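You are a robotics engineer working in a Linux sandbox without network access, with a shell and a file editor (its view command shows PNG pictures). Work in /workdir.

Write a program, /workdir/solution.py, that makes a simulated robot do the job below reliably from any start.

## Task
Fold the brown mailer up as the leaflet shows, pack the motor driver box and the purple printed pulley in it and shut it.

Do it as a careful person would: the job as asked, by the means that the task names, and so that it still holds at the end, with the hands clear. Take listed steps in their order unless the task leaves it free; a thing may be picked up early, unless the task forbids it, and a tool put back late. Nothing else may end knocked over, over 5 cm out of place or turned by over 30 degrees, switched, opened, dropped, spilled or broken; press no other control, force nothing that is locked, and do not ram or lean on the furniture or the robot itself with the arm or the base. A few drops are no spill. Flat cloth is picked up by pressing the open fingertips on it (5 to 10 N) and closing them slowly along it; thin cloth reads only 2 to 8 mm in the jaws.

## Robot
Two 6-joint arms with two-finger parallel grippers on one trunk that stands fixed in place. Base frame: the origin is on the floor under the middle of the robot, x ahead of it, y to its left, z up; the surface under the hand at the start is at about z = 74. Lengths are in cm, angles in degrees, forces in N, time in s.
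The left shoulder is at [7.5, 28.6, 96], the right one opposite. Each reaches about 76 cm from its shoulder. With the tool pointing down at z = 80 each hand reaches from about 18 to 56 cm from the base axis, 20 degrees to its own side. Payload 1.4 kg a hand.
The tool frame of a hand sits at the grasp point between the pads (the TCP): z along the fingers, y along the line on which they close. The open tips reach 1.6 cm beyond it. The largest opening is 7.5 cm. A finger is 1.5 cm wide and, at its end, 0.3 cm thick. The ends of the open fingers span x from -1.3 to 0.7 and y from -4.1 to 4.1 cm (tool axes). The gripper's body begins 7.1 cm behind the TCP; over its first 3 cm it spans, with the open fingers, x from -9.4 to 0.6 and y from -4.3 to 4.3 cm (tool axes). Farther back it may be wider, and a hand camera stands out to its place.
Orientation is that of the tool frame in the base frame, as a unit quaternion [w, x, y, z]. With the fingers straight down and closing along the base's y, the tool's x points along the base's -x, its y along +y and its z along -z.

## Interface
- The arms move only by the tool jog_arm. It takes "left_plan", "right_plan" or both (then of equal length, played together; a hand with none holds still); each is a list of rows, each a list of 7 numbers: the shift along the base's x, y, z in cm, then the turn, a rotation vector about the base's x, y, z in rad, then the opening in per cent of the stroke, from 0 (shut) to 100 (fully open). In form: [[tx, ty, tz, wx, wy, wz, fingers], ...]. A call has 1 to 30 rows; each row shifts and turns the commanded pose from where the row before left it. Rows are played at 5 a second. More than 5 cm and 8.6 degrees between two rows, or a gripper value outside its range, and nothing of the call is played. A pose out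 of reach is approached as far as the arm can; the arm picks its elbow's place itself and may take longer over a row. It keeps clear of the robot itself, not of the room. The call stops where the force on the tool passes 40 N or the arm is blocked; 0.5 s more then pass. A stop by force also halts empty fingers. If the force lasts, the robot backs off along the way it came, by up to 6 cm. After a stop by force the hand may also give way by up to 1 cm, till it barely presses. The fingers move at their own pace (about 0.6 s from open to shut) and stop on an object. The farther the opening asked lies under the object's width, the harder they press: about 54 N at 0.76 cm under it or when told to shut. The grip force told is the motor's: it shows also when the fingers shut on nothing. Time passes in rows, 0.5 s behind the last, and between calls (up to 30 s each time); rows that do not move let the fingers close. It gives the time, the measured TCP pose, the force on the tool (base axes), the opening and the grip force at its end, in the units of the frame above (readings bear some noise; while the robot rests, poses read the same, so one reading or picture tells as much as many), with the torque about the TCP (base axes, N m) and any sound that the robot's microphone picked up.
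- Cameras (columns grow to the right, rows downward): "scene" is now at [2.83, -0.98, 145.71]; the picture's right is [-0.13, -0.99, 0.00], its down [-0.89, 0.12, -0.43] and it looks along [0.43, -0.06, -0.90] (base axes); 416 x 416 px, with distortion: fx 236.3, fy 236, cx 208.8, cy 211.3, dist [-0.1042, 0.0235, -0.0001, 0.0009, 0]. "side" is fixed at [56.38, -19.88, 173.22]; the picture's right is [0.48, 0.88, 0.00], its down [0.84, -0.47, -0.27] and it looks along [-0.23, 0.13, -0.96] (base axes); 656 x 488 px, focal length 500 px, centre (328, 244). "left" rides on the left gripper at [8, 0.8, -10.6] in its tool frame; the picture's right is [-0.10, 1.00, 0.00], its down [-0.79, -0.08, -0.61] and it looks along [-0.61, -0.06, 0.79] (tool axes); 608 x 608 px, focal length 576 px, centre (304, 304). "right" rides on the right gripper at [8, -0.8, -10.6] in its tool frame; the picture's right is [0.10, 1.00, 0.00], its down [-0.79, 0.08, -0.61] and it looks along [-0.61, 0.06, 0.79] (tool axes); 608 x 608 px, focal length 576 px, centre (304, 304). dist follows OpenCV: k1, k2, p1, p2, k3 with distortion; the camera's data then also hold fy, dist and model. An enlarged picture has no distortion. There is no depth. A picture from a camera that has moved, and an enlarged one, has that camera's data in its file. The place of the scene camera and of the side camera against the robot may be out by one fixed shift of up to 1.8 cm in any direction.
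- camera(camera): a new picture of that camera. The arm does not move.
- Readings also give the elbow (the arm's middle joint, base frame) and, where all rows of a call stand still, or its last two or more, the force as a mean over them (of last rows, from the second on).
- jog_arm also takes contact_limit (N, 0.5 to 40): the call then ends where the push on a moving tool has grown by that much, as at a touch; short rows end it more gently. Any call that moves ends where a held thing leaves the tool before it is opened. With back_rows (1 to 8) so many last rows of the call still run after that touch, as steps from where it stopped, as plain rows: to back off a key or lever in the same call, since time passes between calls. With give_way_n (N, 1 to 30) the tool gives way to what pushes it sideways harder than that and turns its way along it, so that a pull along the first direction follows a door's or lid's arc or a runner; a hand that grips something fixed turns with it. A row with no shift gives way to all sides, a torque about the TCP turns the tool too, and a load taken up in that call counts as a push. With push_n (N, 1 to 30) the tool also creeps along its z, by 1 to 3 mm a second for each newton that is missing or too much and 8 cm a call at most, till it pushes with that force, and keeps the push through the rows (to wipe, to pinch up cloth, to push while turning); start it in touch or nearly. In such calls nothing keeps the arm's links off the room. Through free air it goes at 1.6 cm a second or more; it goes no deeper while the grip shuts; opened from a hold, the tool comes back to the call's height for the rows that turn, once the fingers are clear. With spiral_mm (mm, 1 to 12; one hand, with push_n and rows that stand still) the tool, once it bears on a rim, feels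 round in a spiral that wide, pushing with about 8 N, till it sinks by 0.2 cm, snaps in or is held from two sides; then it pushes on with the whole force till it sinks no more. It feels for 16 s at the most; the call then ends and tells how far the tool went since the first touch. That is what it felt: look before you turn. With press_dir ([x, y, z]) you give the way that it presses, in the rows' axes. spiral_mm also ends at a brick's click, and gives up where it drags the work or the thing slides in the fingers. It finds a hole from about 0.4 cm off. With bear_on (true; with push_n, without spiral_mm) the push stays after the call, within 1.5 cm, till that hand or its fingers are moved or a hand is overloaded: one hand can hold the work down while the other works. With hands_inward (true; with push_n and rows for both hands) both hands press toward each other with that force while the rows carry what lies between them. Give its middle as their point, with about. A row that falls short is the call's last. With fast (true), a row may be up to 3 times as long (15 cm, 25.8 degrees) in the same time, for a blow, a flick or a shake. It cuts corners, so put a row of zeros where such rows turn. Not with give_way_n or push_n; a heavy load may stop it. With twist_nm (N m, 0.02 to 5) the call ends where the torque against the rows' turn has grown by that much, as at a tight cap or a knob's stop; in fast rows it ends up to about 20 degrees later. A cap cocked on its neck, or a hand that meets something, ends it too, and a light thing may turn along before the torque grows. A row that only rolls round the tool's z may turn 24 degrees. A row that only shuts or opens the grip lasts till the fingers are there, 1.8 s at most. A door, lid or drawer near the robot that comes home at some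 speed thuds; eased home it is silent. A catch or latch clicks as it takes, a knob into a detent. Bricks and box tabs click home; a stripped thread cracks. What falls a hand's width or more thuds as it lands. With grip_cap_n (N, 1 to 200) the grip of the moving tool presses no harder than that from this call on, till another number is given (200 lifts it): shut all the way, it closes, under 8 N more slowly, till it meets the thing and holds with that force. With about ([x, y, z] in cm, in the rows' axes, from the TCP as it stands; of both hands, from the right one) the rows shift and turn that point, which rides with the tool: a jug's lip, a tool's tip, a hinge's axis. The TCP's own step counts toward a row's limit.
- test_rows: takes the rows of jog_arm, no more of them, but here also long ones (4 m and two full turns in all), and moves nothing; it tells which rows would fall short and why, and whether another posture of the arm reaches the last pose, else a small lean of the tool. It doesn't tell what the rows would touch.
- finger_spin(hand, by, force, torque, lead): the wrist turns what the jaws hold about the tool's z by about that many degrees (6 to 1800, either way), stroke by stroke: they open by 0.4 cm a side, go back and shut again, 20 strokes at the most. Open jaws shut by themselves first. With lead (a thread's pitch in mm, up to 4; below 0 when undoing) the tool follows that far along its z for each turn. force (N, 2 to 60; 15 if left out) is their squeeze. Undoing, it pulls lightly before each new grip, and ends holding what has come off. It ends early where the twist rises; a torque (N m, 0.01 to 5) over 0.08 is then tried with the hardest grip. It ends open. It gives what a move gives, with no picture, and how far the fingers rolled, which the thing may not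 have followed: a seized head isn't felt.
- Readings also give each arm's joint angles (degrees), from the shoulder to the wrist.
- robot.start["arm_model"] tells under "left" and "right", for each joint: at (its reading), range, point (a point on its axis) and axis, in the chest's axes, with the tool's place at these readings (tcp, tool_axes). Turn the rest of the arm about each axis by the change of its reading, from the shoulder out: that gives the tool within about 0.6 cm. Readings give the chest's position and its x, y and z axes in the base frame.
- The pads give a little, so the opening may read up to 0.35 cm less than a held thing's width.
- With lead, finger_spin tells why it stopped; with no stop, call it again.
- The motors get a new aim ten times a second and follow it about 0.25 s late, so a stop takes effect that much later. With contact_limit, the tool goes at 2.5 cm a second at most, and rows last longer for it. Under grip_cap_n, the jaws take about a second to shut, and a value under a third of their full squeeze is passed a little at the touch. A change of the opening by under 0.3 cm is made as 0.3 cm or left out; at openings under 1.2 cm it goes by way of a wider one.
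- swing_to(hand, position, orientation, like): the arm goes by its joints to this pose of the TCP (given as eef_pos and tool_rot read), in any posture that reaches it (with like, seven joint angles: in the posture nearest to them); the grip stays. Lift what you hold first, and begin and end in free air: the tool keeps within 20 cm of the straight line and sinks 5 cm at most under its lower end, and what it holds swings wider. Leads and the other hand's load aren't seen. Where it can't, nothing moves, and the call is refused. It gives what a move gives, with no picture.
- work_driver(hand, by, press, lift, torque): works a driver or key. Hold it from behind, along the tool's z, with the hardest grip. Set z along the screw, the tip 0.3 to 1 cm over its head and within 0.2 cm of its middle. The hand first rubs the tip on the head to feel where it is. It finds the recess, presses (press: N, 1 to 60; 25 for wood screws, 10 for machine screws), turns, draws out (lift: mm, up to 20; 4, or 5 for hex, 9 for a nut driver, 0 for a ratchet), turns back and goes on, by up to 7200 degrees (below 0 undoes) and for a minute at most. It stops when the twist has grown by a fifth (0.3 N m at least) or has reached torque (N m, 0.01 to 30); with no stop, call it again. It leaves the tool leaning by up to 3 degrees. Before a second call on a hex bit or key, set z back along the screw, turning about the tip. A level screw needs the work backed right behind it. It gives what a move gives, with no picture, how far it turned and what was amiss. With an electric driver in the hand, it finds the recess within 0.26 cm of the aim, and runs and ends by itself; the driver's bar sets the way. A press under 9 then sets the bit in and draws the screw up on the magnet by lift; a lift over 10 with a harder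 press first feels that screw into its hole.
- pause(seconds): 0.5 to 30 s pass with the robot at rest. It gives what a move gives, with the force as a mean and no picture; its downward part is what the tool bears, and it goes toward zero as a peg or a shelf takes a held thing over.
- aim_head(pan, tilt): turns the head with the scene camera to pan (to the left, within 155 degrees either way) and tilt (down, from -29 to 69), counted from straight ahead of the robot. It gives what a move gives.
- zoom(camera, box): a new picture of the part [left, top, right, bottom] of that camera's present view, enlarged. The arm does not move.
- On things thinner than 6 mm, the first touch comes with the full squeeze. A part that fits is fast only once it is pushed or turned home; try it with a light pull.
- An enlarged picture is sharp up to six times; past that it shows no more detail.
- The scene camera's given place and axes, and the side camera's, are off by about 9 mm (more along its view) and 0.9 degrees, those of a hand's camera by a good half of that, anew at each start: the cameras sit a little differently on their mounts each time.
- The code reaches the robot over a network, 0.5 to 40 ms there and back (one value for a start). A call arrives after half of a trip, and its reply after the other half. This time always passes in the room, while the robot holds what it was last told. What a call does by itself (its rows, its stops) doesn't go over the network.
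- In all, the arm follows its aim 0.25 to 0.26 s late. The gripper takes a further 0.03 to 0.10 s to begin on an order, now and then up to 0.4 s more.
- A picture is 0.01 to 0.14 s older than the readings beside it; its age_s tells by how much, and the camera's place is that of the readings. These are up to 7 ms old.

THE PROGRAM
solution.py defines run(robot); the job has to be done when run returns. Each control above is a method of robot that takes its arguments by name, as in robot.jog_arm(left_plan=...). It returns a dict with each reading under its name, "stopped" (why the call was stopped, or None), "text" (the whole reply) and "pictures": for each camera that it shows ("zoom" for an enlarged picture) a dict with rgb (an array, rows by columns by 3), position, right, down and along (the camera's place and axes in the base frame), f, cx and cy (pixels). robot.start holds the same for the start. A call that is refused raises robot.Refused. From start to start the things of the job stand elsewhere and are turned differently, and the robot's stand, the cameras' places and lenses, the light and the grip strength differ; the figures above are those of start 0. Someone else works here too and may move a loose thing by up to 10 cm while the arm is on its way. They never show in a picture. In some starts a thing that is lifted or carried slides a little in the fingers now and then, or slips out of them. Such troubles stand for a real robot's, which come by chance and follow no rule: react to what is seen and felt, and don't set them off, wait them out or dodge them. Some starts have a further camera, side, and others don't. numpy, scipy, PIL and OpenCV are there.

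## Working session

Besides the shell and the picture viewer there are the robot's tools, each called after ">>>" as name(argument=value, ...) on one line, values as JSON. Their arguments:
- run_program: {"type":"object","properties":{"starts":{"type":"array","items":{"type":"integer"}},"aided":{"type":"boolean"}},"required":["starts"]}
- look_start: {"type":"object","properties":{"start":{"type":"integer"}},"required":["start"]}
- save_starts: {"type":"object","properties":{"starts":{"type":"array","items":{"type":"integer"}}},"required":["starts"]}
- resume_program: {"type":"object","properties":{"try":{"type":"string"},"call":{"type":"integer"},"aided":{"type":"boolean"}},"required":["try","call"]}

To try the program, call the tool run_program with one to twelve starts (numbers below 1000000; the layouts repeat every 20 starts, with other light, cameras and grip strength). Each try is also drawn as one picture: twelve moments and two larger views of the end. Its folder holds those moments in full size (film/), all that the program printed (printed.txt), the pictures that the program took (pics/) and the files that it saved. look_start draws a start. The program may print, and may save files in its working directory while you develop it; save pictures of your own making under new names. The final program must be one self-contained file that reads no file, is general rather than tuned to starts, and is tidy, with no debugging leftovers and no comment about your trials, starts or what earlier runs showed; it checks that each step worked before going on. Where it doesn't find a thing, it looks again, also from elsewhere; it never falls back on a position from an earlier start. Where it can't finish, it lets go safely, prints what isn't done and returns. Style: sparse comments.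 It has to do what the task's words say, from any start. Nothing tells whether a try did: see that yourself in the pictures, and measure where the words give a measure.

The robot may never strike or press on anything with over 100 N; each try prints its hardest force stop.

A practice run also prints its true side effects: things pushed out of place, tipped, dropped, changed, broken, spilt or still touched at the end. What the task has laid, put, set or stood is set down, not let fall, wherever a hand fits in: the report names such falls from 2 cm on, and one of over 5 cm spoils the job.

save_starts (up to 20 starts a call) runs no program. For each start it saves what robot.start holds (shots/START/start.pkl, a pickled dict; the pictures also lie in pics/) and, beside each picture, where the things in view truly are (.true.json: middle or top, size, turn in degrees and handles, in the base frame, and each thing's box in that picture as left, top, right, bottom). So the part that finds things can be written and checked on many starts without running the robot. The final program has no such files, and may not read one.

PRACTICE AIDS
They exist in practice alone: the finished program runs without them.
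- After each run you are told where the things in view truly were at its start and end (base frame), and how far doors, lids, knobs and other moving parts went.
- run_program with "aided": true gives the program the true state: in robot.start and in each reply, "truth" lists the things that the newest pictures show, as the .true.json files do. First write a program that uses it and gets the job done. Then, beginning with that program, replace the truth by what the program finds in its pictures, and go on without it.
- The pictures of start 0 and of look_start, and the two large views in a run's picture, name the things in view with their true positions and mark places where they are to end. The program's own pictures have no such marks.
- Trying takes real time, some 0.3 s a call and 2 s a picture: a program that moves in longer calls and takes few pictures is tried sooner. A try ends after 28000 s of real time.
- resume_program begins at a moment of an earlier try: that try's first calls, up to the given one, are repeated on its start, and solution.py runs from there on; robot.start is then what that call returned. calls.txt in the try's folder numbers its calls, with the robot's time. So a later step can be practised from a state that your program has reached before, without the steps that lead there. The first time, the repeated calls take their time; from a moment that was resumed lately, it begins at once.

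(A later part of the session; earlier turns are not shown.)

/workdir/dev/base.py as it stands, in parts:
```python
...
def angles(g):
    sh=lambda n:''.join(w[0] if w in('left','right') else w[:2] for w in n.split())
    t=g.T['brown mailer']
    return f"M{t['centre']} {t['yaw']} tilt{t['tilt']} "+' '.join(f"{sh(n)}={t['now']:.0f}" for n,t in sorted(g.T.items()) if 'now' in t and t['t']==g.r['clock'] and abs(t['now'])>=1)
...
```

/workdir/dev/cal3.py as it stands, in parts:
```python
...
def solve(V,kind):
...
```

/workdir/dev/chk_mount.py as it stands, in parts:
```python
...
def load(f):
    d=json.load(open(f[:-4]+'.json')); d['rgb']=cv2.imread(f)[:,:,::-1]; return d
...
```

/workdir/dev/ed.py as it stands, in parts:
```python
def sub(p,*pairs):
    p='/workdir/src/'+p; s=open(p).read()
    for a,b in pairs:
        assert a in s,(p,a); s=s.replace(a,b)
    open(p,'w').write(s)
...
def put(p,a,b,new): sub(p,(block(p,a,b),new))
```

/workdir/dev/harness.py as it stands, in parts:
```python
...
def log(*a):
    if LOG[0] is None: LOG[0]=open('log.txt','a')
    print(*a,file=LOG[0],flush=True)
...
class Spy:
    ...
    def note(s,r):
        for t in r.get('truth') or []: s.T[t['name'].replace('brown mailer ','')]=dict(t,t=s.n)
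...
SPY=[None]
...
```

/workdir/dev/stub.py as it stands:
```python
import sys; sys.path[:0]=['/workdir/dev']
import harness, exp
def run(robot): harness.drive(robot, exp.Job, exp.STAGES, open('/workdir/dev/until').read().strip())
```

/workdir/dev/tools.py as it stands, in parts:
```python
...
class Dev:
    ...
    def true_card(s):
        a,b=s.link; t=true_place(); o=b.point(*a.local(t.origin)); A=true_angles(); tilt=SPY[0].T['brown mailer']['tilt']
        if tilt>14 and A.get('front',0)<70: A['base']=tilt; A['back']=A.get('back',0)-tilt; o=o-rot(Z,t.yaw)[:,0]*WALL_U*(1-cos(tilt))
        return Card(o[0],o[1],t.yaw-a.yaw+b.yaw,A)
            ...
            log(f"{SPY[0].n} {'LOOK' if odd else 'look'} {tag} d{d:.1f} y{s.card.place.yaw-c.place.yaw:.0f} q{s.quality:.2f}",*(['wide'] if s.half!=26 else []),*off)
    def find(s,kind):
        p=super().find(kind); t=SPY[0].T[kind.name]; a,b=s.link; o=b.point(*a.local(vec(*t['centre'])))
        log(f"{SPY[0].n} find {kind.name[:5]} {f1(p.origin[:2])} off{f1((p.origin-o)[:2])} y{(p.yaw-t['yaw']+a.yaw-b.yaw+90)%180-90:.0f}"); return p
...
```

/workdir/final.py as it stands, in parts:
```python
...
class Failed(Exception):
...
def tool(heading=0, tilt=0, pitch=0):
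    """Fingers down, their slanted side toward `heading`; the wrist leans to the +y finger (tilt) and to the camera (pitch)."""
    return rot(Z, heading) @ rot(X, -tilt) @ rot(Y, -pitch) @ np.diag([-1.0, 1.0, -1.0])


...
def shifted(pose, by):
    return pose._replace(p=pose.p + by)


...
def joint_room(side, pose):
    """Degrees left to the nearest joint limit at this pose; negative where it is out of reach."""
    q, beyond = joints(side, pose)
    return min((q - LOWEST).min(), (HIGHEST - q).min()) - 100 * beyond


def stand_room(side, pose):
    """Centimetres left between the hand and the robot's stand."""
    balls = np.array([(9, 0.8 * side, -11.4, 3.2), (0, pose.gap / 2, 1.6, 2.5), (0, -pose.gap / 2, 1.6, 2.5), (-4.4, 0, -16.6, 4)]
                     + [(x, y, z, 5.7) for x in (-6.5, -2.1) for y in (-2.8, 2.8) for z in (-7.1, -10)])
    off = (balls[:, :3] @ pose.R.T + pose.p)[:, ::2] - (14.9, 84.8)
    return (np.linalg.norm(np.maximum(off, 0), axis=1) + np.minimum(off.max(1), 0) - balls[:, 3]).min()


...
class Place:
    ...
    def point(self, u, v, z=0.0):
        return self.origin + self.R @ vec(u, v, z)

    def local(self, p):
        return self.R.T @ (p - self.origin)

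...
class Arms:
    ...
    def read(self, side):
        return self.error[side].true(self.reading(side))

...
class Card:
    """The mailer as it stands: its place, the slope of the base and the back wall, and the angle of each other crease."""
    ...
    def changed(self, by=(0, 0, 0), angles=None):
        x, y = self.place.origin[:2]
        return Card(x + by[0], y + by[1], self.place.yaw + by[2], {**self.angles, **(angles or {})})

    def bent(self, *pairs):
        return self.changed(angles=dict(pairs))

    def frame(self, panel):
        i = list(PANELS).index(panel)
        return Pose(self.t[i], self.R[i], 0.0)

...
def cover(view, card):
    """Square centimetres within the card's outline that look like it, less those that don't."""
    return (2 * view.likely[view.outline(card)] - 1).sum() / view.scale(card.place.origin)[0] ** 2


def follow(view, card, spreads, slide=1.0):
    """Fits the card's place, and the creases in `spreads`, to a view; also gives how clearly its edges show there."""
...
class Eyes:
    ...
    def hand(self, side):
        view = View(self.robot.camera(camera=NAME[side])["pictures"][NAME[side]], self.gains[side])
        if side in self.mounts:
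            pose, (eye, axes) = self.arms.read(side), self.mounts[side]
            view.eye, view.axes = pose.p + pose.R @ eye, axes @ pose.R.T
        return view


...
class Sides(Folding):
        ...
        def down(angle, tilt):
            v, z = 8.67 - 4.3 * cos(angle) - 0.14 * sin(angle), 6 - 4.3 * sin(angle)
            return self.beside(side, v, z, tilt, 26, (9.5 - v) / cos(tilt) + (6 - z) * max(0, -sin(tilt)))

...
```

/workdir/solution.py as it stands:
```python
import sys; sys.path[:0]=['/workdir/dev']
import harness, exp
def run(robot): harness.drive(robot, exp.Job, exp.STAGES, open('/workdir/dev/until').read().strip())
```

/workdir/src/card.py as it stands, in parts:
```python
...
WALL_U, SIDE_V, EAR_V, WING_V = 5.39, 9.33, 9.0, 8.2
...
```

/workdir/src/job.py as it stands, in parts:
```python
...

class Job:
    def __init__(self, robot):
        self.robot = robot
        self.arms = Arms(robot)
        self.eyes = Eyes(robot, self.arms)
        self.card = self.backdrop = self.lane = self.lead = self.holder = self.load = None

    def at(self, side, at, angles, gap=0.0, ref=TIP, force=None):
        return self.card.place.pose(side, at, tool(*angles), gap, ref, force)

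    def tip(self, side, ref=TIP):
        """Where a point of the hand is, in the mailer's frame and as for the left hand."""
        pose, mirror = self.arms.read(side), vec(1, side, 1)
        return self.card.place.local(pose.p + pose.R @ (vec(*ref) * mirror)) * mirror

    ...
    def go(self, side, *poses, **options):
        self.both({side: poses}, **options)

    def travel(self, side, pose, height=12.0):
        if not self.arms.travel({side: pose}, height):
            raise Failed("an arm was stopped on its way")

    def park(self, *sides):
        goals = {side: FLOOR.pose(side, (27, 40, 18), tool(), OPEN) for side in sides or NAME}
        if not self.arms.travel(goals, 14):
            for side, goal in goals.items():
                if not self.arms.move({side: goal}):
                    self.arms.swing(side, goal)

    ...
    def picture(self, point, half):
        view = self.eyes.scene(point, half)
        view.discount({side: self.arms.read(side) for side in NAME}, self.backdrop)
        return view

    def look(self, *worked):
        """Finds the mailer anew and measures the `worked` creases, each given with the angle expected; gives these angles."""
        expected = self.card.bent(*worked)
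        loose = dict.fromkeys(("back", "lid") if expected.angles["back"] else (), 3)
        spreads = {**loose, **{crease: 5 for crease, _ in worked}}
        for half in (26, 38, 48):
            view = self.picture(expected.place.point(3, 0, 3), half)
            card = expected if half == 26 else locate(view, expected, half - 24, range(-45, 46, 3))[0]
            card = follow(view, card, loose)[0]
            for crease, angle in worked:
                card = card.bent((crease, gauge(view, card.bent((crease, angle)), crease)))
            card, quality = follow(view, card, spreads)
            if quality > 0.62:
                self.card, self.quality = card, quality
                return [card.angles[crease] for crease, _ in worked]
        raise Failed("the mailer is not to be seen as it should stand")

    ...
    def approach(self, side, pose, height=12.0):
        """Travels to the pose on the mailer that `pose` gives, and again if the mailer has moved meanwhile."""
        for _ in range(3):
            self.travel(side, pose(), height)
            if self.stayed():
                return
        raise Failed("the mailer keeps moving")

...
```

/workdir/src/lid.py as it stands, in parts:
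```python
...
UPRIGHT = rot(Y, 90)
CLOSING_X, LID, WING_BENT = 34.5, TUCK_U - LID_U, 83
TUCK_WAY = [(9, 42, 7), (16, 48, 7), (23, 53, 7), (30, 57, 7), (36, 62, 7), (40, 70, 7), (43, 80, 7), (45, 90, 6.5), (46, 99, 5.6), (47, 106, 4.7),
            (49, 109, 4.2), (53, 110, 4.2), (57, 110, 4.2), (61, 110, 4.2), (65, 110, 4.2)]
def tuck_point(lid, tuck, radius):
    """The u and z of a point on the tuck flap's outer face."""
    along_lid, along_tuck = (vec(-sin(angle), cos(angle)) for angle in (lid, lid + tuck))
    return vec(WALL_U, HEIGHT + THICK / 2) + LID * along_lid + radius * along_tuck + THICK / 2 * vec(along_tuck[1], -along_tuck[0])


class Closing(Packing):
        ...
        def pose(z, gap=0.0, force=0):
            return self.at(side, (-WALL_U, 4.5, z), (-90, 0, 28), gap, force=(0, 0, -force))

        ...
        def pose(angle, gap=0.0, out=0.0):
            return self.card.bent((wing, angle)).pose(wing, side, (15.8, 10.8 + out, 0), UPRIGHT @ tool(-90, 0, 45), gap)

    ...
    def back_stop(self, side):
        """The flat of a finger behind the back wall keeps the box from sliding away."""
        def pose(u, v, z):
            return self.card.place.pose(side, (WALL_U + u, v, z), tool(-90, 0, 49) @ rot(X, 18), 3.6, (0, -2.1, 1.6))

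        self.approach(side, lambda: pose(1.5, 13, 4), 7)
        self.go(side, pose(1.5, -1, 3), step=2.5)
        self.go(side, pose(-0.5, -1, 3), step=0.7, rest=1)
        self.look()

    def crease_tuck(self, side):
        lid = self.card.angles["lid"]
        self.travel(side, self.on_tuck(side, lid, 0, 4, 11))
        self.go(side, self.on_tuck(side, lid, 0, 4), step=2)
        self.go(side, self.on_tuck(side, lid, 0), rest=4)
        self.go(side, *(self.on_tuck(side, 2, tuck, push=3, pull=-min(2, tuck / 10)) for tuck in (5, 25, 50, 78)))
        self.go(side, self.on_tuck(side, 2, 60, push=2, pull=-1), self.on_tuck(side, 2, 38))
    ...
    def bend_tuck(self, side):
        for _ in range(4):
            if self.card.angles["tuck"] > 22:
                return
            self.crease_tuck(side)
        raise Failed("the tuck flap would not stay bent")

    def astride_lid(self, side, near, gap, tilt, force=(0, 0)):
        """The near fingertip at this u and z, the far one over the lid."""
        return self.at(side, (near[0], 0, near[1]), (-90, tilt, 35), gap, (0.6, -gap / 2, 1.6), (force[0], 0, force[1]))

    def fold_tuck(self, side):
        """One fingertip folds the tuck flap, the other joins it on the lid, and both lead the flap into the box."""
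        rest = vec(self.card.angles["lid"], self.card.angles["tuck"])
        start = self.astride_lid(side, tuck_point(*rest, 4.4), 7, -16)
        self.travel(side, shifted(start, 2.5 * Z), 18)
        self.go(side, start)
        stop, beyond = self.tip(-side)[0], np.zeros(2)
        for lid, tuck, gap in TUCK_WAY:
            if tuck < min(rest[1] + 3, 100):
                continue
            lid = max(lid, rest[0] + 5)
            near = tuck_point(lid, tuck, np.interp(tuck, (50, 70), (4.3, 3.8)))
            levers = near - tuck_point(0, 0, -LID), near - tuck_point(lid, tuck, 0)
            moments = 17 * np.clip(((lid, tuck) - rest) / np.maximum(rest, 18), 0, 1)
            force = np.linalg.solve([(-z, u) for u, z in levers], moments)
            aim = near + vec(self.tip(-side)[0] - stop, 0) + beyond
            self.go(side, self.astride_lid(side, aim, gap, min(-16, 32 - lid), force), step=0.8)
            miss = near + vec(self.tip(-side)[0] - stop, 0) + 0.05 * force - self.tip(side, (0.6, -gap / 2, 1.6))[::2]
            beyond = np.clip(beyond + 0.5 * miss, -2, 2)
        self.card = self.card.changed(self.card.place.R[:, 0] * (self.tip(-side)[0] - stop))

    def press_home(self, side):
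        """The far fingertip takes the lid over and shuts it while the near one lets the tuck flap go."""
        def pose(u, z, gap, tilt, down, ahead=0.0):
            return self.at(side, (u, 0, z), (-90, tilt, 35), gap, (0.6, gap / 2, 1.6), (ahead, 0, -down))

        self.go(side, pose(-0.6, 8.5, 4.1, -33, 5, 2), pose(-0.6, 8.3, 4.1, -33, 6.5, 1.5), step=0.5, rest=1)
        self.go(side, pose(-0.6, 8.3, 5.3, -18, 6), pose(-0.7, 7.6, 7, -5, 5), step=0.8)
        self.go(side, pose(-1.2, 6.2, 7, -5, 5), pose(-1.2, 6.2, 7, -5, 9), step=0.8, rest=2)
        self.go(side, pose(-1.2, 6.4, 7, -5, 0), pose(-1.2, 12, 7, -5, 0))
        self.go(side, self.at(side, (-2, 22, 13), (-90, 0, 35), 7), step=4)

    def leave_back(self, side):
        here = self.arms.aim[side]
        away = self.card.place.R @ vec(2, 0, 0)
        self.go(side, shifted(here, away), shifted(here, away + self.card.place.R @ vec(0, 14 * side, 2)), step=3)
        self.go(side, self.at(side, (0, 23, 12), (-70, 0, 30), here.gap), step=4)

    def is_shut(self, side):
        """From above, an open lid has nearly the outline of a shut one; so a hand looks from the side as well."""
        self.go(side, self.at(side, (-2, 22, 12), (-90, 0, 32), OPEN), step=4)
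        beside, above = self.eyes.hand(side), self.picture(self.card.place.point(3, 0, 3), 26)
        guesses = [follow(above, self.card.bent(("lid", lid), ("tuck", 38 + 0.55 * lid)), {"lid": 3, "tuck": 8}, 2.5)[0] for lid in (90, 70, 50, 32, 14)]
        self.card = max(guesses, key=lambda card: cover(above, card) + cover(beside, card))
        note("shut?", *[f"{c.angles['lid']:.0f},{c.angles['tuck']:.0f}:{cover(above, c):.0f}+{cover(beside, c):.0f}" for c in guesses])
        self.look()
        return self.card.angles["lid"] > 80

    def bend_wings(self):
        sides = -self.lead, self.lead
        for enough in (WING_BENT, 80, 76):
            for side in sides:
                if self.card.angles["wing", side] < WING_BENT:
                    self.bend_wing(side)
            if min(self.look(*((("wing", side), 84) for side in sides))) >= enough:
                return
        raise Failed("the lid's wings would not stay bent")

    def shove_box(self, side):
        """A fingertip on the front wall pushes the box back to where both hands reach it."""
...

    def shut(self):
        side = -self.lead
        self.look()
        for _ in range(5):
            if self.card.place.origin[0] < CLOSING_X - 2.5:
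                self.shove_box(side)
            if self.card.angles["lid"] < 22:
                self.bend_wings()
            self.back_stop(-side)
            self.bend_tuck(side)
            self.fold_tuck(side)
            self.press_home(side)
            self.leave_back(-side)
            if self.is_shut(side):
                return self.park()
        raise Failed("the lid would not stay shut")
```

```bash
cd /workdir/dev && cat > t_edge.py <<'E'
import sys; sys.path[:0]=['/workdir/src','/workdir/dev']
from lid import *
import geo
A={'back':90,'front':90}
for s in NAME: A.update({('front ear',s):90,('back ear',s):90,('outer',s):90,('top',s):80,('inner',s):99,('wing',s):88})
for x in (31,34.5):
 for lid,tuck in ((1,36),(10,60),(15,90),(18,115),(50,36),(48,70),(45,100),(42,115)):
    out=[]
    c=Card(x,0,0,{**A,'lid':lid,'tuck':tuck}); e=tuck_point(lid,tuck,5.4)
    phi=np.degrees(np.arctan2(WALL_U-e[0],e[1]-6))
    for pitch in (-50,-40,-30,-20,-10,0,10,20,30):
        p=c.place.pose(LEFT,(e[0],0,e[1]),tool(0,0,pitch),5,(-0.6-0.9*2,0,1.6-2))
        out.append(f"{pitch}:j{joint_room(LEFT,p):.0f}s{stand_room(LEFT,p):.0f}")
    print(x,lid,tuck,f'ideal {phi-48:.0f}',' '.join(out))
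E
python3 t_edge.py; ls /workdir/runs/100_start215/ /workdir/runs/100_start215/film
```

```text
31 1 36 ideal -35 -50:j-76s16 -40:j-57s16 -30:j-37s15 -20:j-14s15 -10:j-0s15 0:j11s15 10:j21s15 20:j30s14 30:j40s11
31 10 60 ideal -19 -50:j-46s12 -40:j-24s11 -30:j-11s11 -20:j0s11 -10:j10s11 0:j19s11 10:j28s11 20:j36s11 30:j44s8
31 15 90 ideal -6 -50:j-27s9 -40:j-13s9 -30:j-1s9 -20:j9s9 -10:j19s9 0:j27s9 10:j36s9 20:j44s7 30:j51s5
31 18 115 ideal 1 -50:j-26s9 -40:j-10s9 -30:j2s9 -20:j13s9 -10:j23s9 0:j32s9 10:j41s7 20:j49s5 30:j57s2
31 50 36 ideal 14 -50:j-9s3 -40:j2s3 -30:j11s3 -20:j19s3 -10:j27s3 0:j34s3 10:j40s4 20:j46s4 30:j50s3
31 48 70 ideal 22 -50:j-6s3 -40:j5s3 -30:j15s3 -20:j23s3 -10:j32s4 0:j39s4 10:j46s4 20:j52s3 30:j52s0
31 45 100 ideal 26 -50:j-9s5 -40:j3s5 -30:j14s5 -20:j24s5 -10:j33s6 0:j41s6 10:j48s4 20:j56s2 30:j54s-1
31 42 115 ideal 25 -50:j-13s7 -40:j0s7 -30:j12s7 -20:j22s7 -10:j32s7 0:j40s6 10:j48s4 20:j56s1 30:j55s-1
34.5 1 36 ideal -35 -50:j-100s19 -40:j-80s19 -30:j-58s18 -20:j-35s18 -10:j-9s18 0:j6s18 10:j18s18 20:j30s15 30:j41s12
34.5 10 60 ideal -19 -50:j-68s15 -40:j-48s14 -30:j-23s14 -20:j-7s14 -10:j6s14 0:j16s14 10:j26s14 20:j36s11 30:j46s8
34.5 15 90 ideal -6 -50:j-53s12 -40:j-28s12 -30:j-10s12 -20:j3s12 -10:j14s12 0:j25s12 10:j34s10 20:j43s8 30:j53s5
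34.5 18 115 ideal 1 -50:j-52s12 -40:j-27s12 -30:j-7s12 -20:j7s12 -10:j18s13 0:j29s11 10:j39s8 20:j49s5 30:j58s3
34.5 50 36 ideal 14 -50:j-17s7 -40:j-5s6 -30:j5s6 -20:j15s6 -10:j24s6 0:j32s7 10:j40s7 20:j47s6 30:j54s3
34.5 48 70 ideal 22 -50:j-16s7 -40:j-3s7 -30:j9s7 -20:j19s7 -10:j28s7 0:j37s7 10:j45s5 20:j53s3 30:j57s0
34.5 45 100 ideal 26 -50:j-21s9 -40:j-6s9 -30:j7s9 -20:j19s9 -10:j29s9 0:j38s7 10:j47s4 20:j56s2 30:j57s-1
34.5 42 115 ideal 25 -50:j-34s10 -40:j-9s10 -30:j5s10 -20:j17s10 -10:j27s9 0:j37s7 10:j47s4 20:j56s1 30:j59s-1
/workdir/runs/100_start215/:
calls.txt
film
film.png
jog.pkl
log.txt
pics
printed.txt
rec.pkl
solution.py
v

/workdir/runs/100_start215/film:
00_0s.png
01_31s.png
02_58s.png
03_97s.png
04_139s.png
05_175s.png
06_246s.png
07_308s.png
08_427s.png
09_586s.png
10_651s.png
11_761s.png
```

```bash
cd /workdir/dev && cat > t_lidest.py <<'E'
import sys,glob,pickle; sys.path[:0]=['/workdir/src','/workdir/dev']
from lid import *
for f in sorted(glob.glob('/workdir/runs/100_*/v/*crease_tuck.pkl')):
    *_,c,hands,prior,est,a=pickle.load(open(f,'rb'))
    T=c.frame('tuck'); E=est.frame('tuck'); p=E.p+E.R@vec(TUCK_U+4.4,0,0); L=T.R.T@(p-T.p)
    print(f.split('/')[3][4:], 'true',*[f"{c.angles[k]:.0f}" for k in('back','lid','tuck')],'prior',*[f"{prior.angles[k]:.0f}" for k in('back','lid','tuck')],'est',*[f"{est.angles[k]:.0f}" for k in('back','lid','tuck')],'du %.1f'%(c.place.local(est.place.origin)[0]),'r %.1f n %.1f'%(L[0]-TUCK_U,L[2]))
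E
python3 t_lidest.py; for s in 200 208 212 213 214 218 219 217; do echo -n "$s: "; grep fold_t runs/../../runs/100_start$s/log.txt 2>/dev/null | head -1 >/dev/null; grep -h fold_t1 ../runs/100_start$s/log.txt | head -16 | grep -oE ' r-?[0-9.]+,-?[0-9.]+ \|' | cut -d, -f1 | tr -d ' r' | tr '\n' ' '; echo; done
```

```text
start200 true 90 3 39 prior 91 1 37 est 92 2 38 du -0.1 r 4.7 n 0.4
start208 true 91 1 35 prior 95 -4 37 est 96 -5 37 du -0.0 r 4.6 n 0.4
start210 true 91 1 35 prior 94 -3 37 est 94 -2 38 du -0.0 r 4.6 n 0.5
start211 true 90 2 39 prior 91 -0 37 est 92 1 38 du -0.1 r 4.6 n 0.3
start212 true 90 4 37 prior 93 -1 37 est 94 -0 37 du 0.1 r 4.6 n 0.3
start213 true 90 1 37 prior 92 -2 37 est 93 -2 40 du -0.1 r 4.6 n 0.6
start214 true 90 3 36 prior 93 -1 37 est 94 -1 38 du -0.0 r 4.6 n 0.3
start215 true 91 1 36 prior 95 -5 37 est 96 -4 40 du 0.1 r 4.6 n 0.6
start216 true 91 2 37 prior 94 -4 37 est 95 -3 38 du 0.2 r 4.5 n 0.2
start217 true 91 1 34 prior 94 -4 37 est 95 -3 39 du -0.1 r 4.6 n 0.6
start218 true 91 1 36 prior 93 -2 37 est 93 -1 38 du 0.0 r 4.6 n 0.5
start219 true 91 1 36 prior 95 -6 37 est 97 -5 41 du 0.1 r 4.6 n 0.6
200: 4.5 4.2 4.3 4.3 4.2 4.1 4.0 4.0 3.9 4.0 4.1 4.0 4.1 4.2 4.3 4.3 
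208: 3.7 3.9 3.9 3.9 3.8 3.7 3.7 3.7 3.7 3.6 3.6 3.1 3.1 3.2 3.6 3.6 
212: 3.9 3.8 3.8 3.8 3.7 3.7 3.6 3.5 3.5 3.6 3.7 3.9 4.3 4.4 4.5 4.5 
213: 4.4 4.1 4.0 3.8 3.8 3.8 3.6 3.6 3.5 3.6 3.6 3.6 3.6 3.8 3.8 
214: 4.2 3.9 3.9 3.9 3.9 3.8 3.8 3.8 3.8 3.9 3.9 4.3 4.4 4.4 4.5 4.5 
218: 4.2 4.0 4.0 4.0 3.9 3.8 3.7 3.6 3.6 3.5 3.4 3.2 3.3 3.3 3.5 3.6 
219: 3.7 3.5 3.4 3.4 3.4 3.2 3.1 3.1 3.0 3.0 2.7 2.8 3.8 4.3 4.5 
217: 4.0 3.7 3.5 3.5 3.4 3.3 3.2 2.9 2.8 1.9 1.7 1.3 1.4 1.3 1.2 2.1 
```

```bash
cd /workdir && grep -nE "^(40[7-9]|41[0-2]) " runs/100_start210/calls.txt | cut -c1-120; ls runs/100_start210/pics | awk -F_ '$1>=405 && $1<=415' | grep png; grep -n "^def cover" -A4 src/view.py; sed -n 1,82p src/view.py
```

```text
407:407 596.0 s jog_arm
408:408 596.8 s jog_arm
409:409 596.9 s camera
410:410 596.9 s zoom
411:411 597.5 s zoom
412:412 599.3 s jog_arm
408_zoom.png
412_zoom.png
414_zoom.png
415_zoom.png
164:def cover(view, card):
165-    """Square centimetres within the card's outline that look like it, less those that don't."""
166-    return (2 * view.likely[view.outline(card)] - 1).sum() / view.scale(card.place.origin)[0] ** 2
167-
168-
from card import *


class View:
    """A picture without distortion, with the place of its camera."""

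    def __init__(self, picture, gains=1.0):
        self.f, self.centre = picture["f"], vec(picture["cx"], picture["cy"]) - 0.5
        self.eye = vec(*picture["position"])
        u, _, vt = np.linalg.svd(np.array([picture["right"], picture["down"], picture["along"]], float))
        self.axes = u @ vt
        self.rgb = cv2.GaussianBlur(np.asarray(picture["rgb"], np.float32), (0, 0), 0.9)
        self.hidden = np.zeros(self.rgb.shape[:2], np.uint8)
        self.tint(gains)

    def tint(self, gains):
        self.rgb = self.rgb * gains
        r, g, b = np.moveaxis(self.rgb, -1, 0)
        brown = np.clip(((r - b) / (r + 20) - 0.1) / 0.18, 0, 1)
        self.brown = brown * np.clip((0.11 - np.abs((g - b - 0.6 * (r - b)) / (r + 20) + 0.025)) / 0.04, 0, 1)
        self.light, self.likely = np.log(r + g + 30), self.brown

    def table_colours(self):
        """Samples from the middle of the table."""
        rows, columns = np.indices(self.hidden.shape)[:, ::8, ::8].reshape(2, -1)
        x, y, _ = self.on_plane(np.c_[columns, rows], TABLE).T
        return self.rgb[rows, columns][(abs(x - 36) < 16) & (abs(y) < 32)]

    def moved(self, shift, turn):
        other = copy.copy(self)
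        other.eye, other.axes = self.eye + shift, self.axes @ Rotation.from_rotvec(turn).as_matrix().T
        return other

    def project(self, points):
        d = (np.atleast_2d(points) - self.eye) @ self.axes.T
        return self.centre + self.f * d[:, :2] / np.maximum(d[:, 2:], 0.1)

    def on_plane(self, pixels, z):
        pixels = np.atleast_2d(pixels)
        d = np.c_[(pixels - self.centre) / self.f, np.ones(len(pixels))] @ self.axes
        return self.eye + d * ((z - self.eye[2]) / d[:, 2:])

    def scale(self, points):
        """Pixels to the centimetre at these points."""
        return self.f / np.maximum((np.atleast_2d(points) - self.eye) @ self.axes[2], 1.0)

    def overhead(self, image, middle, n, cell):
        """An image of this view as it lies on the level plane through `middle`: rows along x, columns along y."""
        grid = np.mgrid[-n:n + 1, -n:n + 1, :1].reshape(3, -1).T * cell + middle
        pixels = self.project(grid).reshape(2 * n + 1, -1, 2)
        return (sample(image, pixels) * self.holds(pixels)).astype(np.float32)

    def outline(self, card):
        shape = np.zeros_like(self.hidden)
        for outline in card.outlines():
            cv2.fillPoly(shape, [np.round(self.project(outline) * 16).astype(np.int32)], 1, shift=4)
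        return shape > 0

    def discount(self, hands, backdrop):
        """Marks what tells nothing of the card: what the arms and the robot's beam cover, and what is brown without it."""
        for side, pose in hands.items():
            for centres, radius in arm_shapes(side, pose):
                if ((centres - self.eye) @ self.axes[2]).min() > 5:
                    ring = np.array([(cos(a), sin(a)) for a in range(0, 360, 30)]) * (radius + 0.5)
                    points = self.project(centres)[:, None] + self.scale(centres)[:, None, None] * ring
                    cv2.fillConvexPoly(self.hidden, cv2.convexHull(points.reshape(-1, 2).astype(np.int32)), 1)
        pixels = np.moveaxis(np.indices(self.hidden.shape)[::-1], 0, -1)
        self.hidden[self.on_plane(pixels.reshape(-1, 2), 96)[:, 0].reshape(self.hidden.shape) < 14.4] = 1
        on_table = self.on_plane(pixels.reshape(-1, 2), TABLE)
        behind = sample(backdrop.likely, backdrop.project(on_table).reshape(pixels.shape)) if backdrop else 0
        self.likely = np.where(self.hidden, 0.5, self.brown * (1 - behind / 2))

    def without(self, card):
        """Leaves the card out of what is brown, so that the view can serve as a backdrop."""
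        self.likely = cv2.dilate(self.brown * (1 - cv2.dilate(self.outline(card).astype(np.uint8), np.ones((7, 7)))), np.ones((3, 3)))
        return self

    def holds(self, pixels, margin=2):
        within = ((pixels > margin) & (pixels < vec(*self.rgb.shape[1::-1]) - 1 - margin)).all(-1)
        column, row = np.moveaxis(pixels * within[..., None], -1, 0).astype(int)
        return within & (self.hidden[row, column] == 0)
```

```bash
cd /workdir && grep -n "def hand" -A14 src/eyes.py; ls runs/100_start210/pics | grep png | tail -42 | tr '\n' ' '; cat dev/sheet.py | head -20
```

```text
117:    def hand(self, side):
118-        view = View(self.robot.camera(camera=NAME[side])["pictures"][NAME[side]], self.gains[side])
119-        if side in self.mounts:
120-            pose, (eye, axes) = self.arms.read(side), self.mounts[side]
121-            view.eye, view.axes = pose.p + pose.R @ eye, axes @ pose.R.T
122-        return view
123-
124-
125-def locate(view, card, reach, yaws):
126-    """Shifts and turns the card to where its outline holds the brown best; also gives how well (up to 1)."""
127-    cell, half = 0.6, 62
128-    n = half + int(reach / cell)
129-    brown = view.overhead(view.likely, card.place.origin, n, cell)
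130-    best = (-np.inf,)
131-    for yaw in yaws:
377_zoom.png 384_zoom.png 389_zoom.png 393_zoom.png 402_zoom.png 408_zoom.png 412_zoom.png 414_zoom.png 415_zoom.png 417_zoom.png 420_zoom.png 429_zoom.png 456_left.png 457_zoom.png 458_zoom.png 460_zoom.png 466_zoom.png 467_zoom.png 469_zoom.png 473_zoom.png 493_left.png 494_zoom.png 495_zoom.png 497_zoom.png 502_zoom.png 505_zoom.png 508_zoom.png 530_left.png 531_zoom.png 532_zoom.png 534_zoom.png 538_zoom.png 539_zoom.png 541_zoom.png 544_zoom.png 566_left.png 567_zoom.png 568_zoom.png 570_zoom.png 575_zoom.png 577_zoom.png 580_zoom.png import sys,glob,cv2,numpy as np,os
# usage: sheet.py cols size files/globs...
cols,size=int(sys.argv[1]),int(sys.argv[2])
fs=[f for g in sys.argv[3:] for f in sorted(glob.glob(g))]
rows=(len(fs)+cols-1)//cols
W=np.zeros((rows*size,cols*size,3),np.uint8)
for i,f in enumerate(fs):
    im=cv2.imread(f); k=size/max(im.shape[:2]); im=cv2.resize(im,None,fx=k,fy=k,interpolation=cv2.INTER_AREA if k<1 else cv2.INTER_CUBIC)[:size,:size]
    g=float(os.environ.get('G',1))
    if g!=1: im=(255*(im/255)**(1/g)).astype(np.uint8)
    cv2.putText(im,os.path.basename(f)[:-4],(3,im.shape[0]-5),0,0.45,(255,0,0),1,cv2.LINE_AA)
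    W[i//cols*size:i//cols*size+im.shape[0],i%cols*size:i%cols*size+im.shape[1]]=im
cv2.imwrite('/workdir/v/a.png',W); print(len(fs),W.shape)
```

```bash
cd /workdir && python3 dev/sheet.py 3 400 runs/100_start210/pics/429_zoom.png runs/100_start210/pics/456_left.png runs/100_start210/pics/457_zoom.png
```

```text
3 (400, 1200, 3)
```

View /workdir/v/a.png

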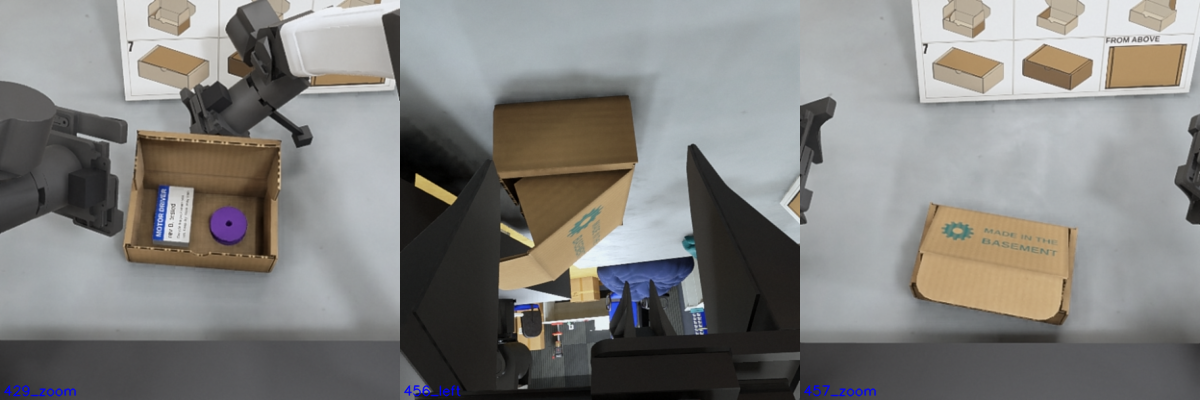

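```bash
cd /workdir && sed -n '/^def drive/,$p' dev/harness.py; cat dev/ed.py
```

```text
def drive(robot,Job,stages,until=None):
    try: drive_(robot,Job,stages,until)
    finally: pass
def drive_(robot,Job,stages,until=None):
    spy=SPY[0]=Spy(robot); done=[]
    job=Job(spy); pickle.dump({k:v for k,v in robot.start.items() if k not in('pictures','truth')},open('jog.pkl','wb'))
    if robot.start['clock']>1:
        f='/workdir/dev/ck/'+key(robot.start)+'.pkl'
        if not os.path.exists(f):
            r=robot.start; d=lambda g:np.abs(np.array(list(map(float,os.path.basename(g)[:-4].split('_'))))-np.array(list(map(float,key(r).split('_'))))).max()
            f=min(glob.glob('/workdir/dev/ck/*.pkl'),key=d); log('nearest checkpoint',d(f))
        D=pickle.load(open(f,'rb')); done=D['done']; spy.n=D['n']; spy.pic0=D['pic0']; spy.T={**D['T'],**spy.T}
        for t in spy.T.values():
            if t['t']==0: t['t']=spy.n
        vars(job.arms).update(D['aim'])
        for k,v in D['job'].items():
            if k=='eyes': vars(job.eyes).update(v)
            else: setattr(job,k,v)
        if not hasattr(job,'link'): job.link=(true_place(),job.card.place)
        log('resumed after',done[-1],spy.n)
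    for st in stages:
        name=st if isinstance(st,str) else st[0]+str(st[1])
        if name in done: continue
        t0=time.time()
        try:
            getattr(job,st)() if isinstance(st,str) else getattr(job,st[0])(*st[1:])
        except Exception:
            log('FAIL',*[f'{f.name}{f.lineno}' for f in traceback.extract_tb(sys.exc_info()[2])[1:] if f.name not in('both','go')],repr(sys.exc_info()[1])[:150]); truth('error'); return
        done=done+[name]
        if name=='calibrate': job.link=(true_place(),job.card.place)
        job.arms.now=spy.pause(seconds=0.5)
        truth('='+name,full=True)
        J={k:v for k,v in vars(job).items() if k not in('robot','arms','eyes')}
        if hasattr(job,'eyes'): J['eyes']={k:v for k,v in vars(job.eyes).items() if k not in('robot','arms')}
        pickle.dump(dict(done=done,n=spy.n,aim={k:v for k,v in vars(job.arms).items() if k not in('robot','now')},job=J,pic0=spy.pic0,T=spy.T),open('/workdir/dev/ck/'+key(spy.last)+'.pkl','wb'))
        log(f'CK {name} call {spy.n} clock {spy.last["clock"]:.0f} real {time.time()-t0:.0f}')
        if name==until: break
def sub(p,*pairs):
    p='/workdir/src/'+p; s=open(p).read()
    for a,b in pairs:
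        assert a in s,(p,a); s=s.replace(a,b)
    open(p,'w').write(s)
def block(p,a,b=None):
    s=open('/workdir/src/'+p).read(); i=s.index(a); return s[i:s.index(b,i) if b else None]
def put(p,a,b,new): sub(p,(block(p,a,b),new))
```

```bash
cd /workdir/dev && python3 - <<'E'
from ed import *
sub('job.py',('''        loose = dict.fromkeys(("back", "lid") if expected.angles["back"] else (), 3)
''','''        loose = dict.fromkeys(self.loose if expected.angles["back"] else (), 3)
'''),('''class Job:
    def __init__''','''class Job:
    loose = "back", "lid"

    def __init__'''))
sub('lid.py',('''        def pose(u, v, z):
            return self.card.place.pose(side, (WALL_U + u, v, z), tool(-90, 0, 49) @ rot(X, 18), 3.6, (0, -2.1, 1.6))

        self.approach(side, lambda: pose(1.5, 13, 4), 7)
        self.go(side, pose(1.5, -1, 3), step=2.5)
        self.go(side, pose(-0.5, -1, 3), step=0.7, rest=1)
        self.look()
''','''        def pose(u, v, z):
            return self.card.place.pose(side, (WALL_U + u, v, z), tool(-90, 0, 49) @ rot(X, 18), 3.6, (0, -2.1, 1.6))

        height = 3 if self.card.angles["lid"] < AJAR else 5
        self.approach(side, lambda: pose(1.5, 13, height + 1), 7)
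        self.go(side, pose(1.5, -1, height), step=2.5)
        self.go(side, pose(-0.5, -1, height), step=0.7, rest=1)
        self.look()
        self.backing = self.tip(side)[0]

    def yielded(self, side):
        """How far the box lies off its last seen place when it bears on the other hand, as u and z."""
        return vec(self.tip(-side)[0] - self.backing, 0)
'''),('CLOSING_X, LID, WING_BENT = 34.5, TUCK_U - LID_U, 83','CLOSING_X, LID, WING_BENT, AJAR = 34.5, TUCK_U - LID_U, 83, 22'))
put('lid.py','    def fold_tuck','    def press_home','''    def fold_tuck(self, side):
        """One fingertip folds the tuck flap, the other joins it on the lid, and both lead the flap in; False if it gets away."""
        rest = vec(self.card.angles["lid"], self.card.angles["tuck"])
        start = self.astride_lid(side, tuck_point(*rest, 4.5), 7, -16)
        self.travel(side, shifted(start, 2.5 * Z), 18)
        self.go(side, start)
        beyond, miss = np.zeros((2, 2))
        for lid, tuck, gap in TUCK_WAY:
            if tuck < min(rest[1] + 3, 100):
                continue
            lid = max(lid, rest[0] + 5)
            near = tuck_point(lid, tuck, np.interp(tuck, (50, 70), (4.3, 3.8)))
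            levers = near - tuck_point(0, 0, -LID), near - tuck_point(lid, tuck, 0)
            moments = 17 * np.clip(((lid, tuck) - rest) / np.maximum(rest, 18), 0, 1)
            force = np.linalg.solve([(-z, u) for u, z in levers], moments)
            backed = lid + tuck > 100
            for _ in range(4 if backed else 1):
                aim = near + backed * self.yielded(side) + beyond
                self.go(side, self.astride_lid(side, aim, gap, min(-16, 32 - lid), force), step=0.8)
                miss = near + backed * self.yielded(side) + 0.05 * force - self.tip(side, (0.6, -gap / 2, 1.6))[::2]
                beyond = np.clip(beyond + 0.5 * miss, -3.5, 3.5)
                note("   ", lid, tuck, "miss", miss, "beyond", beyond, "x %.1f" % (self.card.place.origin[0] + self.yielded(side)[0]))
                if miss[0] < 0.6:
                    break
            if abs(miss[0]) > 1.5:
                break
        self.card = self.card.changed(self.card.place.R[:, 0] * self.yielded(side)[0])
        return abs(miss[0]) <= 1.5

''')
sub('lid.py',('''        self.go(side, pose(-1.2, 6.4, 7, -5, 0), pose(-1.2, 12, 7, -5, 0))
        self.go(side, self.at(side, (-2, 22, 13), (-90, 0, 35), 7), step=4)
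''','''        self.go(side, pose(-1.2, 6.4, 7, -5, 0))

    def leave_lid(self, side):
        self.go(side, shifted(self.arms.aim[side], 6 * Z))
        self.go(side, self.at(side, (-3, 0, 17), (-90, 0, 35), 7), self.at(side, (-2, 22, 17), (-90, 0, 35), 7), step=4)

    def press_lid(self, side):
        """Both fingertips press the lid's front down."""
        def pose(z, force=0):
            return self.at(side, (-3.4, 0, z), (0, 0, 0), 5, force=(0, 0, -force))

        self.approach(side, lambda: pose(12))
        self.go(side, pose(6.2), pose(6, 8), step=1, rest=2)
        self.go(side, pose(6.5), pose(12))
'''))
put('lid.py','    def is_shut','    def bend_wings','''    def lid_angle(self, side):
        """From above, an open lid has nearly the outline of a shut one; so a hand looks from the side as well."""
        self.travel(side, self.at(side, (-4.5, 22, 12), (-90, 0, 32), OPEN))
        beside, above = self.eyes.hand(side), self.picture(self.card.place.point(3, 0, 3), 26)
        guesses = [follow(above, self.card.bent(("lid", lid), ("tuck", 38 + 0.55 * lid)), {"lid": 3, "tuck": 8}, 2.5)[0] for lid in (90, 70, 50, 32, 14)]
        self.card = max(guesses, key=lambda card: cover(above, card) + cover(beside, card))
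        note("shut?", *[f"{c.angles['lid']:.0f},{c.angles['tuck']:.0f}:{cover(above, c):.0f}+{cover(beside, c):.0f}" for c in guesses])
        self.look()
        note(self.keep(beside))
        return self.card.angles["lid"]

''')
put('lid.py','    def shut(self)',None,'''    def shut(self):
        side = -self.lead
        self.loose, self.card = ("lid",), self.card.bent(("back", 90), ("lid", self.card.angles["lid"] + self.card.angles["back"] - 90))
        self.look()
        for _ in range(5):
            if self.card.place.origin[0] < CLOSING_X - 2.5:
                self.shove_box(side)
            if self.card.angles["lid"] < AJAR:
                self.bend_wings()
            self.back_stop(-side)
            self.bend_tuck(side)
            if self.fold_tuck(side):
                self.press_home(side)
            self.leave_lid(side)
            self.leave_back(-side)
            if self.lid_angle(side) > 62:
                self.press_lid(side)
                if self.lid_angle(side) > 80:
                    return self.park()
        raise Failed("the lid would not stay shut")
''')
s=open('tools.py').read()
s=s.replace("    def find(s,kind):","""    def keep(s,v):
        os.makedirs('v',exist_ok=True); c=s.true_card()
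        pickle.dump((v.rgb.astype(np.uint8),v.f,v.centre,v.eye,v.axes,c,s.card),open(f'v/{SPY[0].n:03d}_beside.pkl','wb'))
        return 'est %.0f,%.0f true %.0f,%.0f'%(s.card.angles['lid'],s.card.angles['tuck'],c.angles['lid'],c.angles['tuck'])
    def find(s,kind):""")
open('tools.py','w').write(s)
E
grep -n "def note" -A4 *.py | head; cat > shut.sh <<'E'
#!/bin/bash
# compact view of the shut stage
for d in "$@"; do echo "== $d"; awk '/=bend_wings|resumed after/{p=1} p' /workdir/runs/$d/log.txt | grep -vE ' look |back_s|crease10|leave_|^CK' | sed -E 's/^[0-9]+ //; s/fold_t[0-9]+: //; s/\| [lr] ([^,]*),[^,]*,(\S*) e(\S+),\S+,(\S+) r\S+ F(\S+) w\S+/(\1,\2 F\5)/; s/ f-\/tuck[0-9.*]*@-?0//; s/\[|\]//g; s/ +/ /g; s/ (Lbe|Lfe|Rbe|Rfe|[LR](inner|outer|top))=[0-9?]+//g' | awk '/^ ?[0-9.]+ [0-9.]+ miss/{printf " <-%s\n",$0; next} {if(n++ && !last) printf "\n"; printf "%s",$0}' | grep -v '^$' | cut -c1-${W:-150} | head -${N:-60}; echo; done
E
chmod +x shut.sh; cp stub.py ../solution.py; cat until
```

```text
base.py:23:    def note(s,r):
base.py-24-        for t in r.get('truth') or []: s.T[t['name'].replace('brown mailer ','')]=dict(t,t=s.r['clock'])
base.py-25-    def pos(s,h): return A(s.r[h+'_eef_pos'])
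base.py-26-    def ori(s,h): return quat(s.r[h+'_tool_rot'])
base.py-27-    def joints(s,h): return np.delete(A(s.r[h+'_joint angles']),2)
--
harness.py:13:    def note(s,r):
harness.py-14-        for t in r.get('truth') or []: s.T[t['name'].replace('brown mailer ','')]=dict(t,t=s.n)
harness.py-15-    def __getattr__(s,name):
harness.py-16-        f=getattr(s.robot,name)
none
```

>>> resume_program(try="100_start210", call=368, aided=true)

```text
start 210: the program ran to its end; ended at 729 s after 147 calls; force stops 0; side effects: none; picture: runs/101_start210/film.png
truly, at the start (base frame, cm): brown mailer middle [23.6, -8.5, 74.1], turned -93.0 degrees; motor driver box middle [36.0, 23.1, 74.9], turned -75.0 degrees; brown mailer inside top [24.0, -8.5, 74.3], turned -93.0 degrees; purple printed pulley middle [39.0, -37.5, 74.8], turned -175.0 degrees; brown mailer left outer wall middle [24.1, 3.8, 74.1], turned to -0.0 degrees (shut 90.0, open 0.0); brown mailer left back ear middle [32.3, 2.5, 74.1], turned to 0.0 degrees (shut 90.0, open 0.0); brown mailer left wall top middle [24.3, 7.1, 74.1], turned to 0.0 degrees (shut 90.0, open 0.0); brown mailer left inner wall middle [24.4, 10.3, 74.1], turned to 0.0 degrees (shut 90.0, open 0.0); brown mailer left front ear middle [15.9, 3.3, 74.1], turned to -0.0 degrees (shut 90.0, open 0.0); brown mailer back wall middle [31.9, -8.8, 74.1], turned to -0.0 degrees (shut 90.0, open 0.0); brown mailer left lid wing middle [40.6, 1.1, 74.1], turned to 0.0 degrees (shut 90.0, open 0.0); brown mailer front wall middle [15.3, -8.1, 74.1], turned to 0.0 degrees (shut 90.0, open 0.0); brown mailer right back ear middle [31.3, -20.2, 74.1], turned to 0.0 degrees (shut 90.0, open 0.0); brown mailer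 lid middle [40.1, -9.2, 74.1], turned to -0.0 degrees (shut 90.0, open 0.0); brown mailer right lid wing middle [39.7, -19.6, 74.1], turned to 0.0 degrees (shut 90.0, open 0.0); brown mailer right outer wall middle [23.0, -20.7, 74.1], turned to -0.0 degrees (shut 90.0, open 0.0)
truly, at the end (base frame, cm): brown mailer middle [30.4, 3.9, 74.1], turned -80.0 degrees; motor driver box middle [30.8, 7.9, 75.2], turned 10.0 degrees; brown mailer inside top [30.8, 4.0, 74.3], turned -80.0 degrees; purple printed pulley middle [31.2, -0.2, 75.1], turned -158.0 degrees; brown mailer left lid wing middle [31.7, 12.5, 85.2], turned to 89.9 degrees (shut 90.0, open 0.0); brown mailer left wall top middle [28.8, 12.8, 80.1], turned to 79.9 degrees (shut 90.0, open 0.0); brown mailer left outer wall middle [28.7, 13.1, 77.1], turned to 89.6 degrees (shut 90.0, open 0.0); brown mailer left inner wall middle [28.8, 12.4, 77.3], turned to 99.3 degrees (shut 90.0, open 0.0); brown mailer left front ear middle [25.8, 12.2, 77.0], turned to 89.5 degrees (shut 90.0, open 0.0); brown mailer left back ear middle [31.7, 13.3, 76.9], turned to 89.5 degrees (shut 90.0, open 0.0); brown mailer right wall top middle [32.0, -5.0, 80.1], turned to 80.5 degrees (shut 90.0, open 0.0); brown mailer right lid wing middle [34.7, -3.6, 85.2], turned to 92.6 degrees (shut 90.0, open 0.0); brown mailer right outer wall middle [32.1, -5.3, 77.1], turned to 89.6 degrees (shut 90.0, open 0.0); brown mailer right front ear middle [29.0, -5.5, 77.0], turned to 89.5 degrees (shut 90.0, open 0.0); brown mailer right inner wall middle [31.9, -4.6, 77.3], turned to 98.7 degrees (shut 90.0, open 0.0); brown mailer right back ear middle [34.9, -4.4, 76.9], turned to 89.5 degrees (shut 90.0, open 0.0)
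truly, parts that move: brown mailer left outer wall turns from 90 (shut) to 0 (open) degrees: -0 at the start, -0 to 90.4 on the way, 89.6 at the end; brown mailer left back ear turns from 90 (shut) to 0 (open) degrees: 0 at the start, -50.7 to 160 on the way, 89.5 at the end; brown mailer left wall top turns from 90 (shut) to 0 (open) degrees: 0 at the start, -0.2 to 99.5 on the way, 79.9 at the end; brown mailer left inner wall turns from 90 (shut) to 0 (open) degrees: 0 at the start, 0 to 118.5 on the way, 99.3 at the end; brown mailer left front ear turns from 90 (shut) to 0 (open) degrees: -0 at the start, -0 to 161.8 on the way, 89.5 at the end; brown mailer back wall turns from 90 (shut) to 0 (open) degrees: -0 at the start, -0 to 155.9 on the way, 91.2 at the end; brown mailer left lid wing turns from 90 (shut) to 0 (open) degrees: 0 at the start, -1.5 to 167.1 on the way, 89.9 at the end; brown mailer front wall turns from 90 (shut) to 0 (open) degrees: 0 at the start, 0 to 91.2 on the way, 89.4 at the end
```

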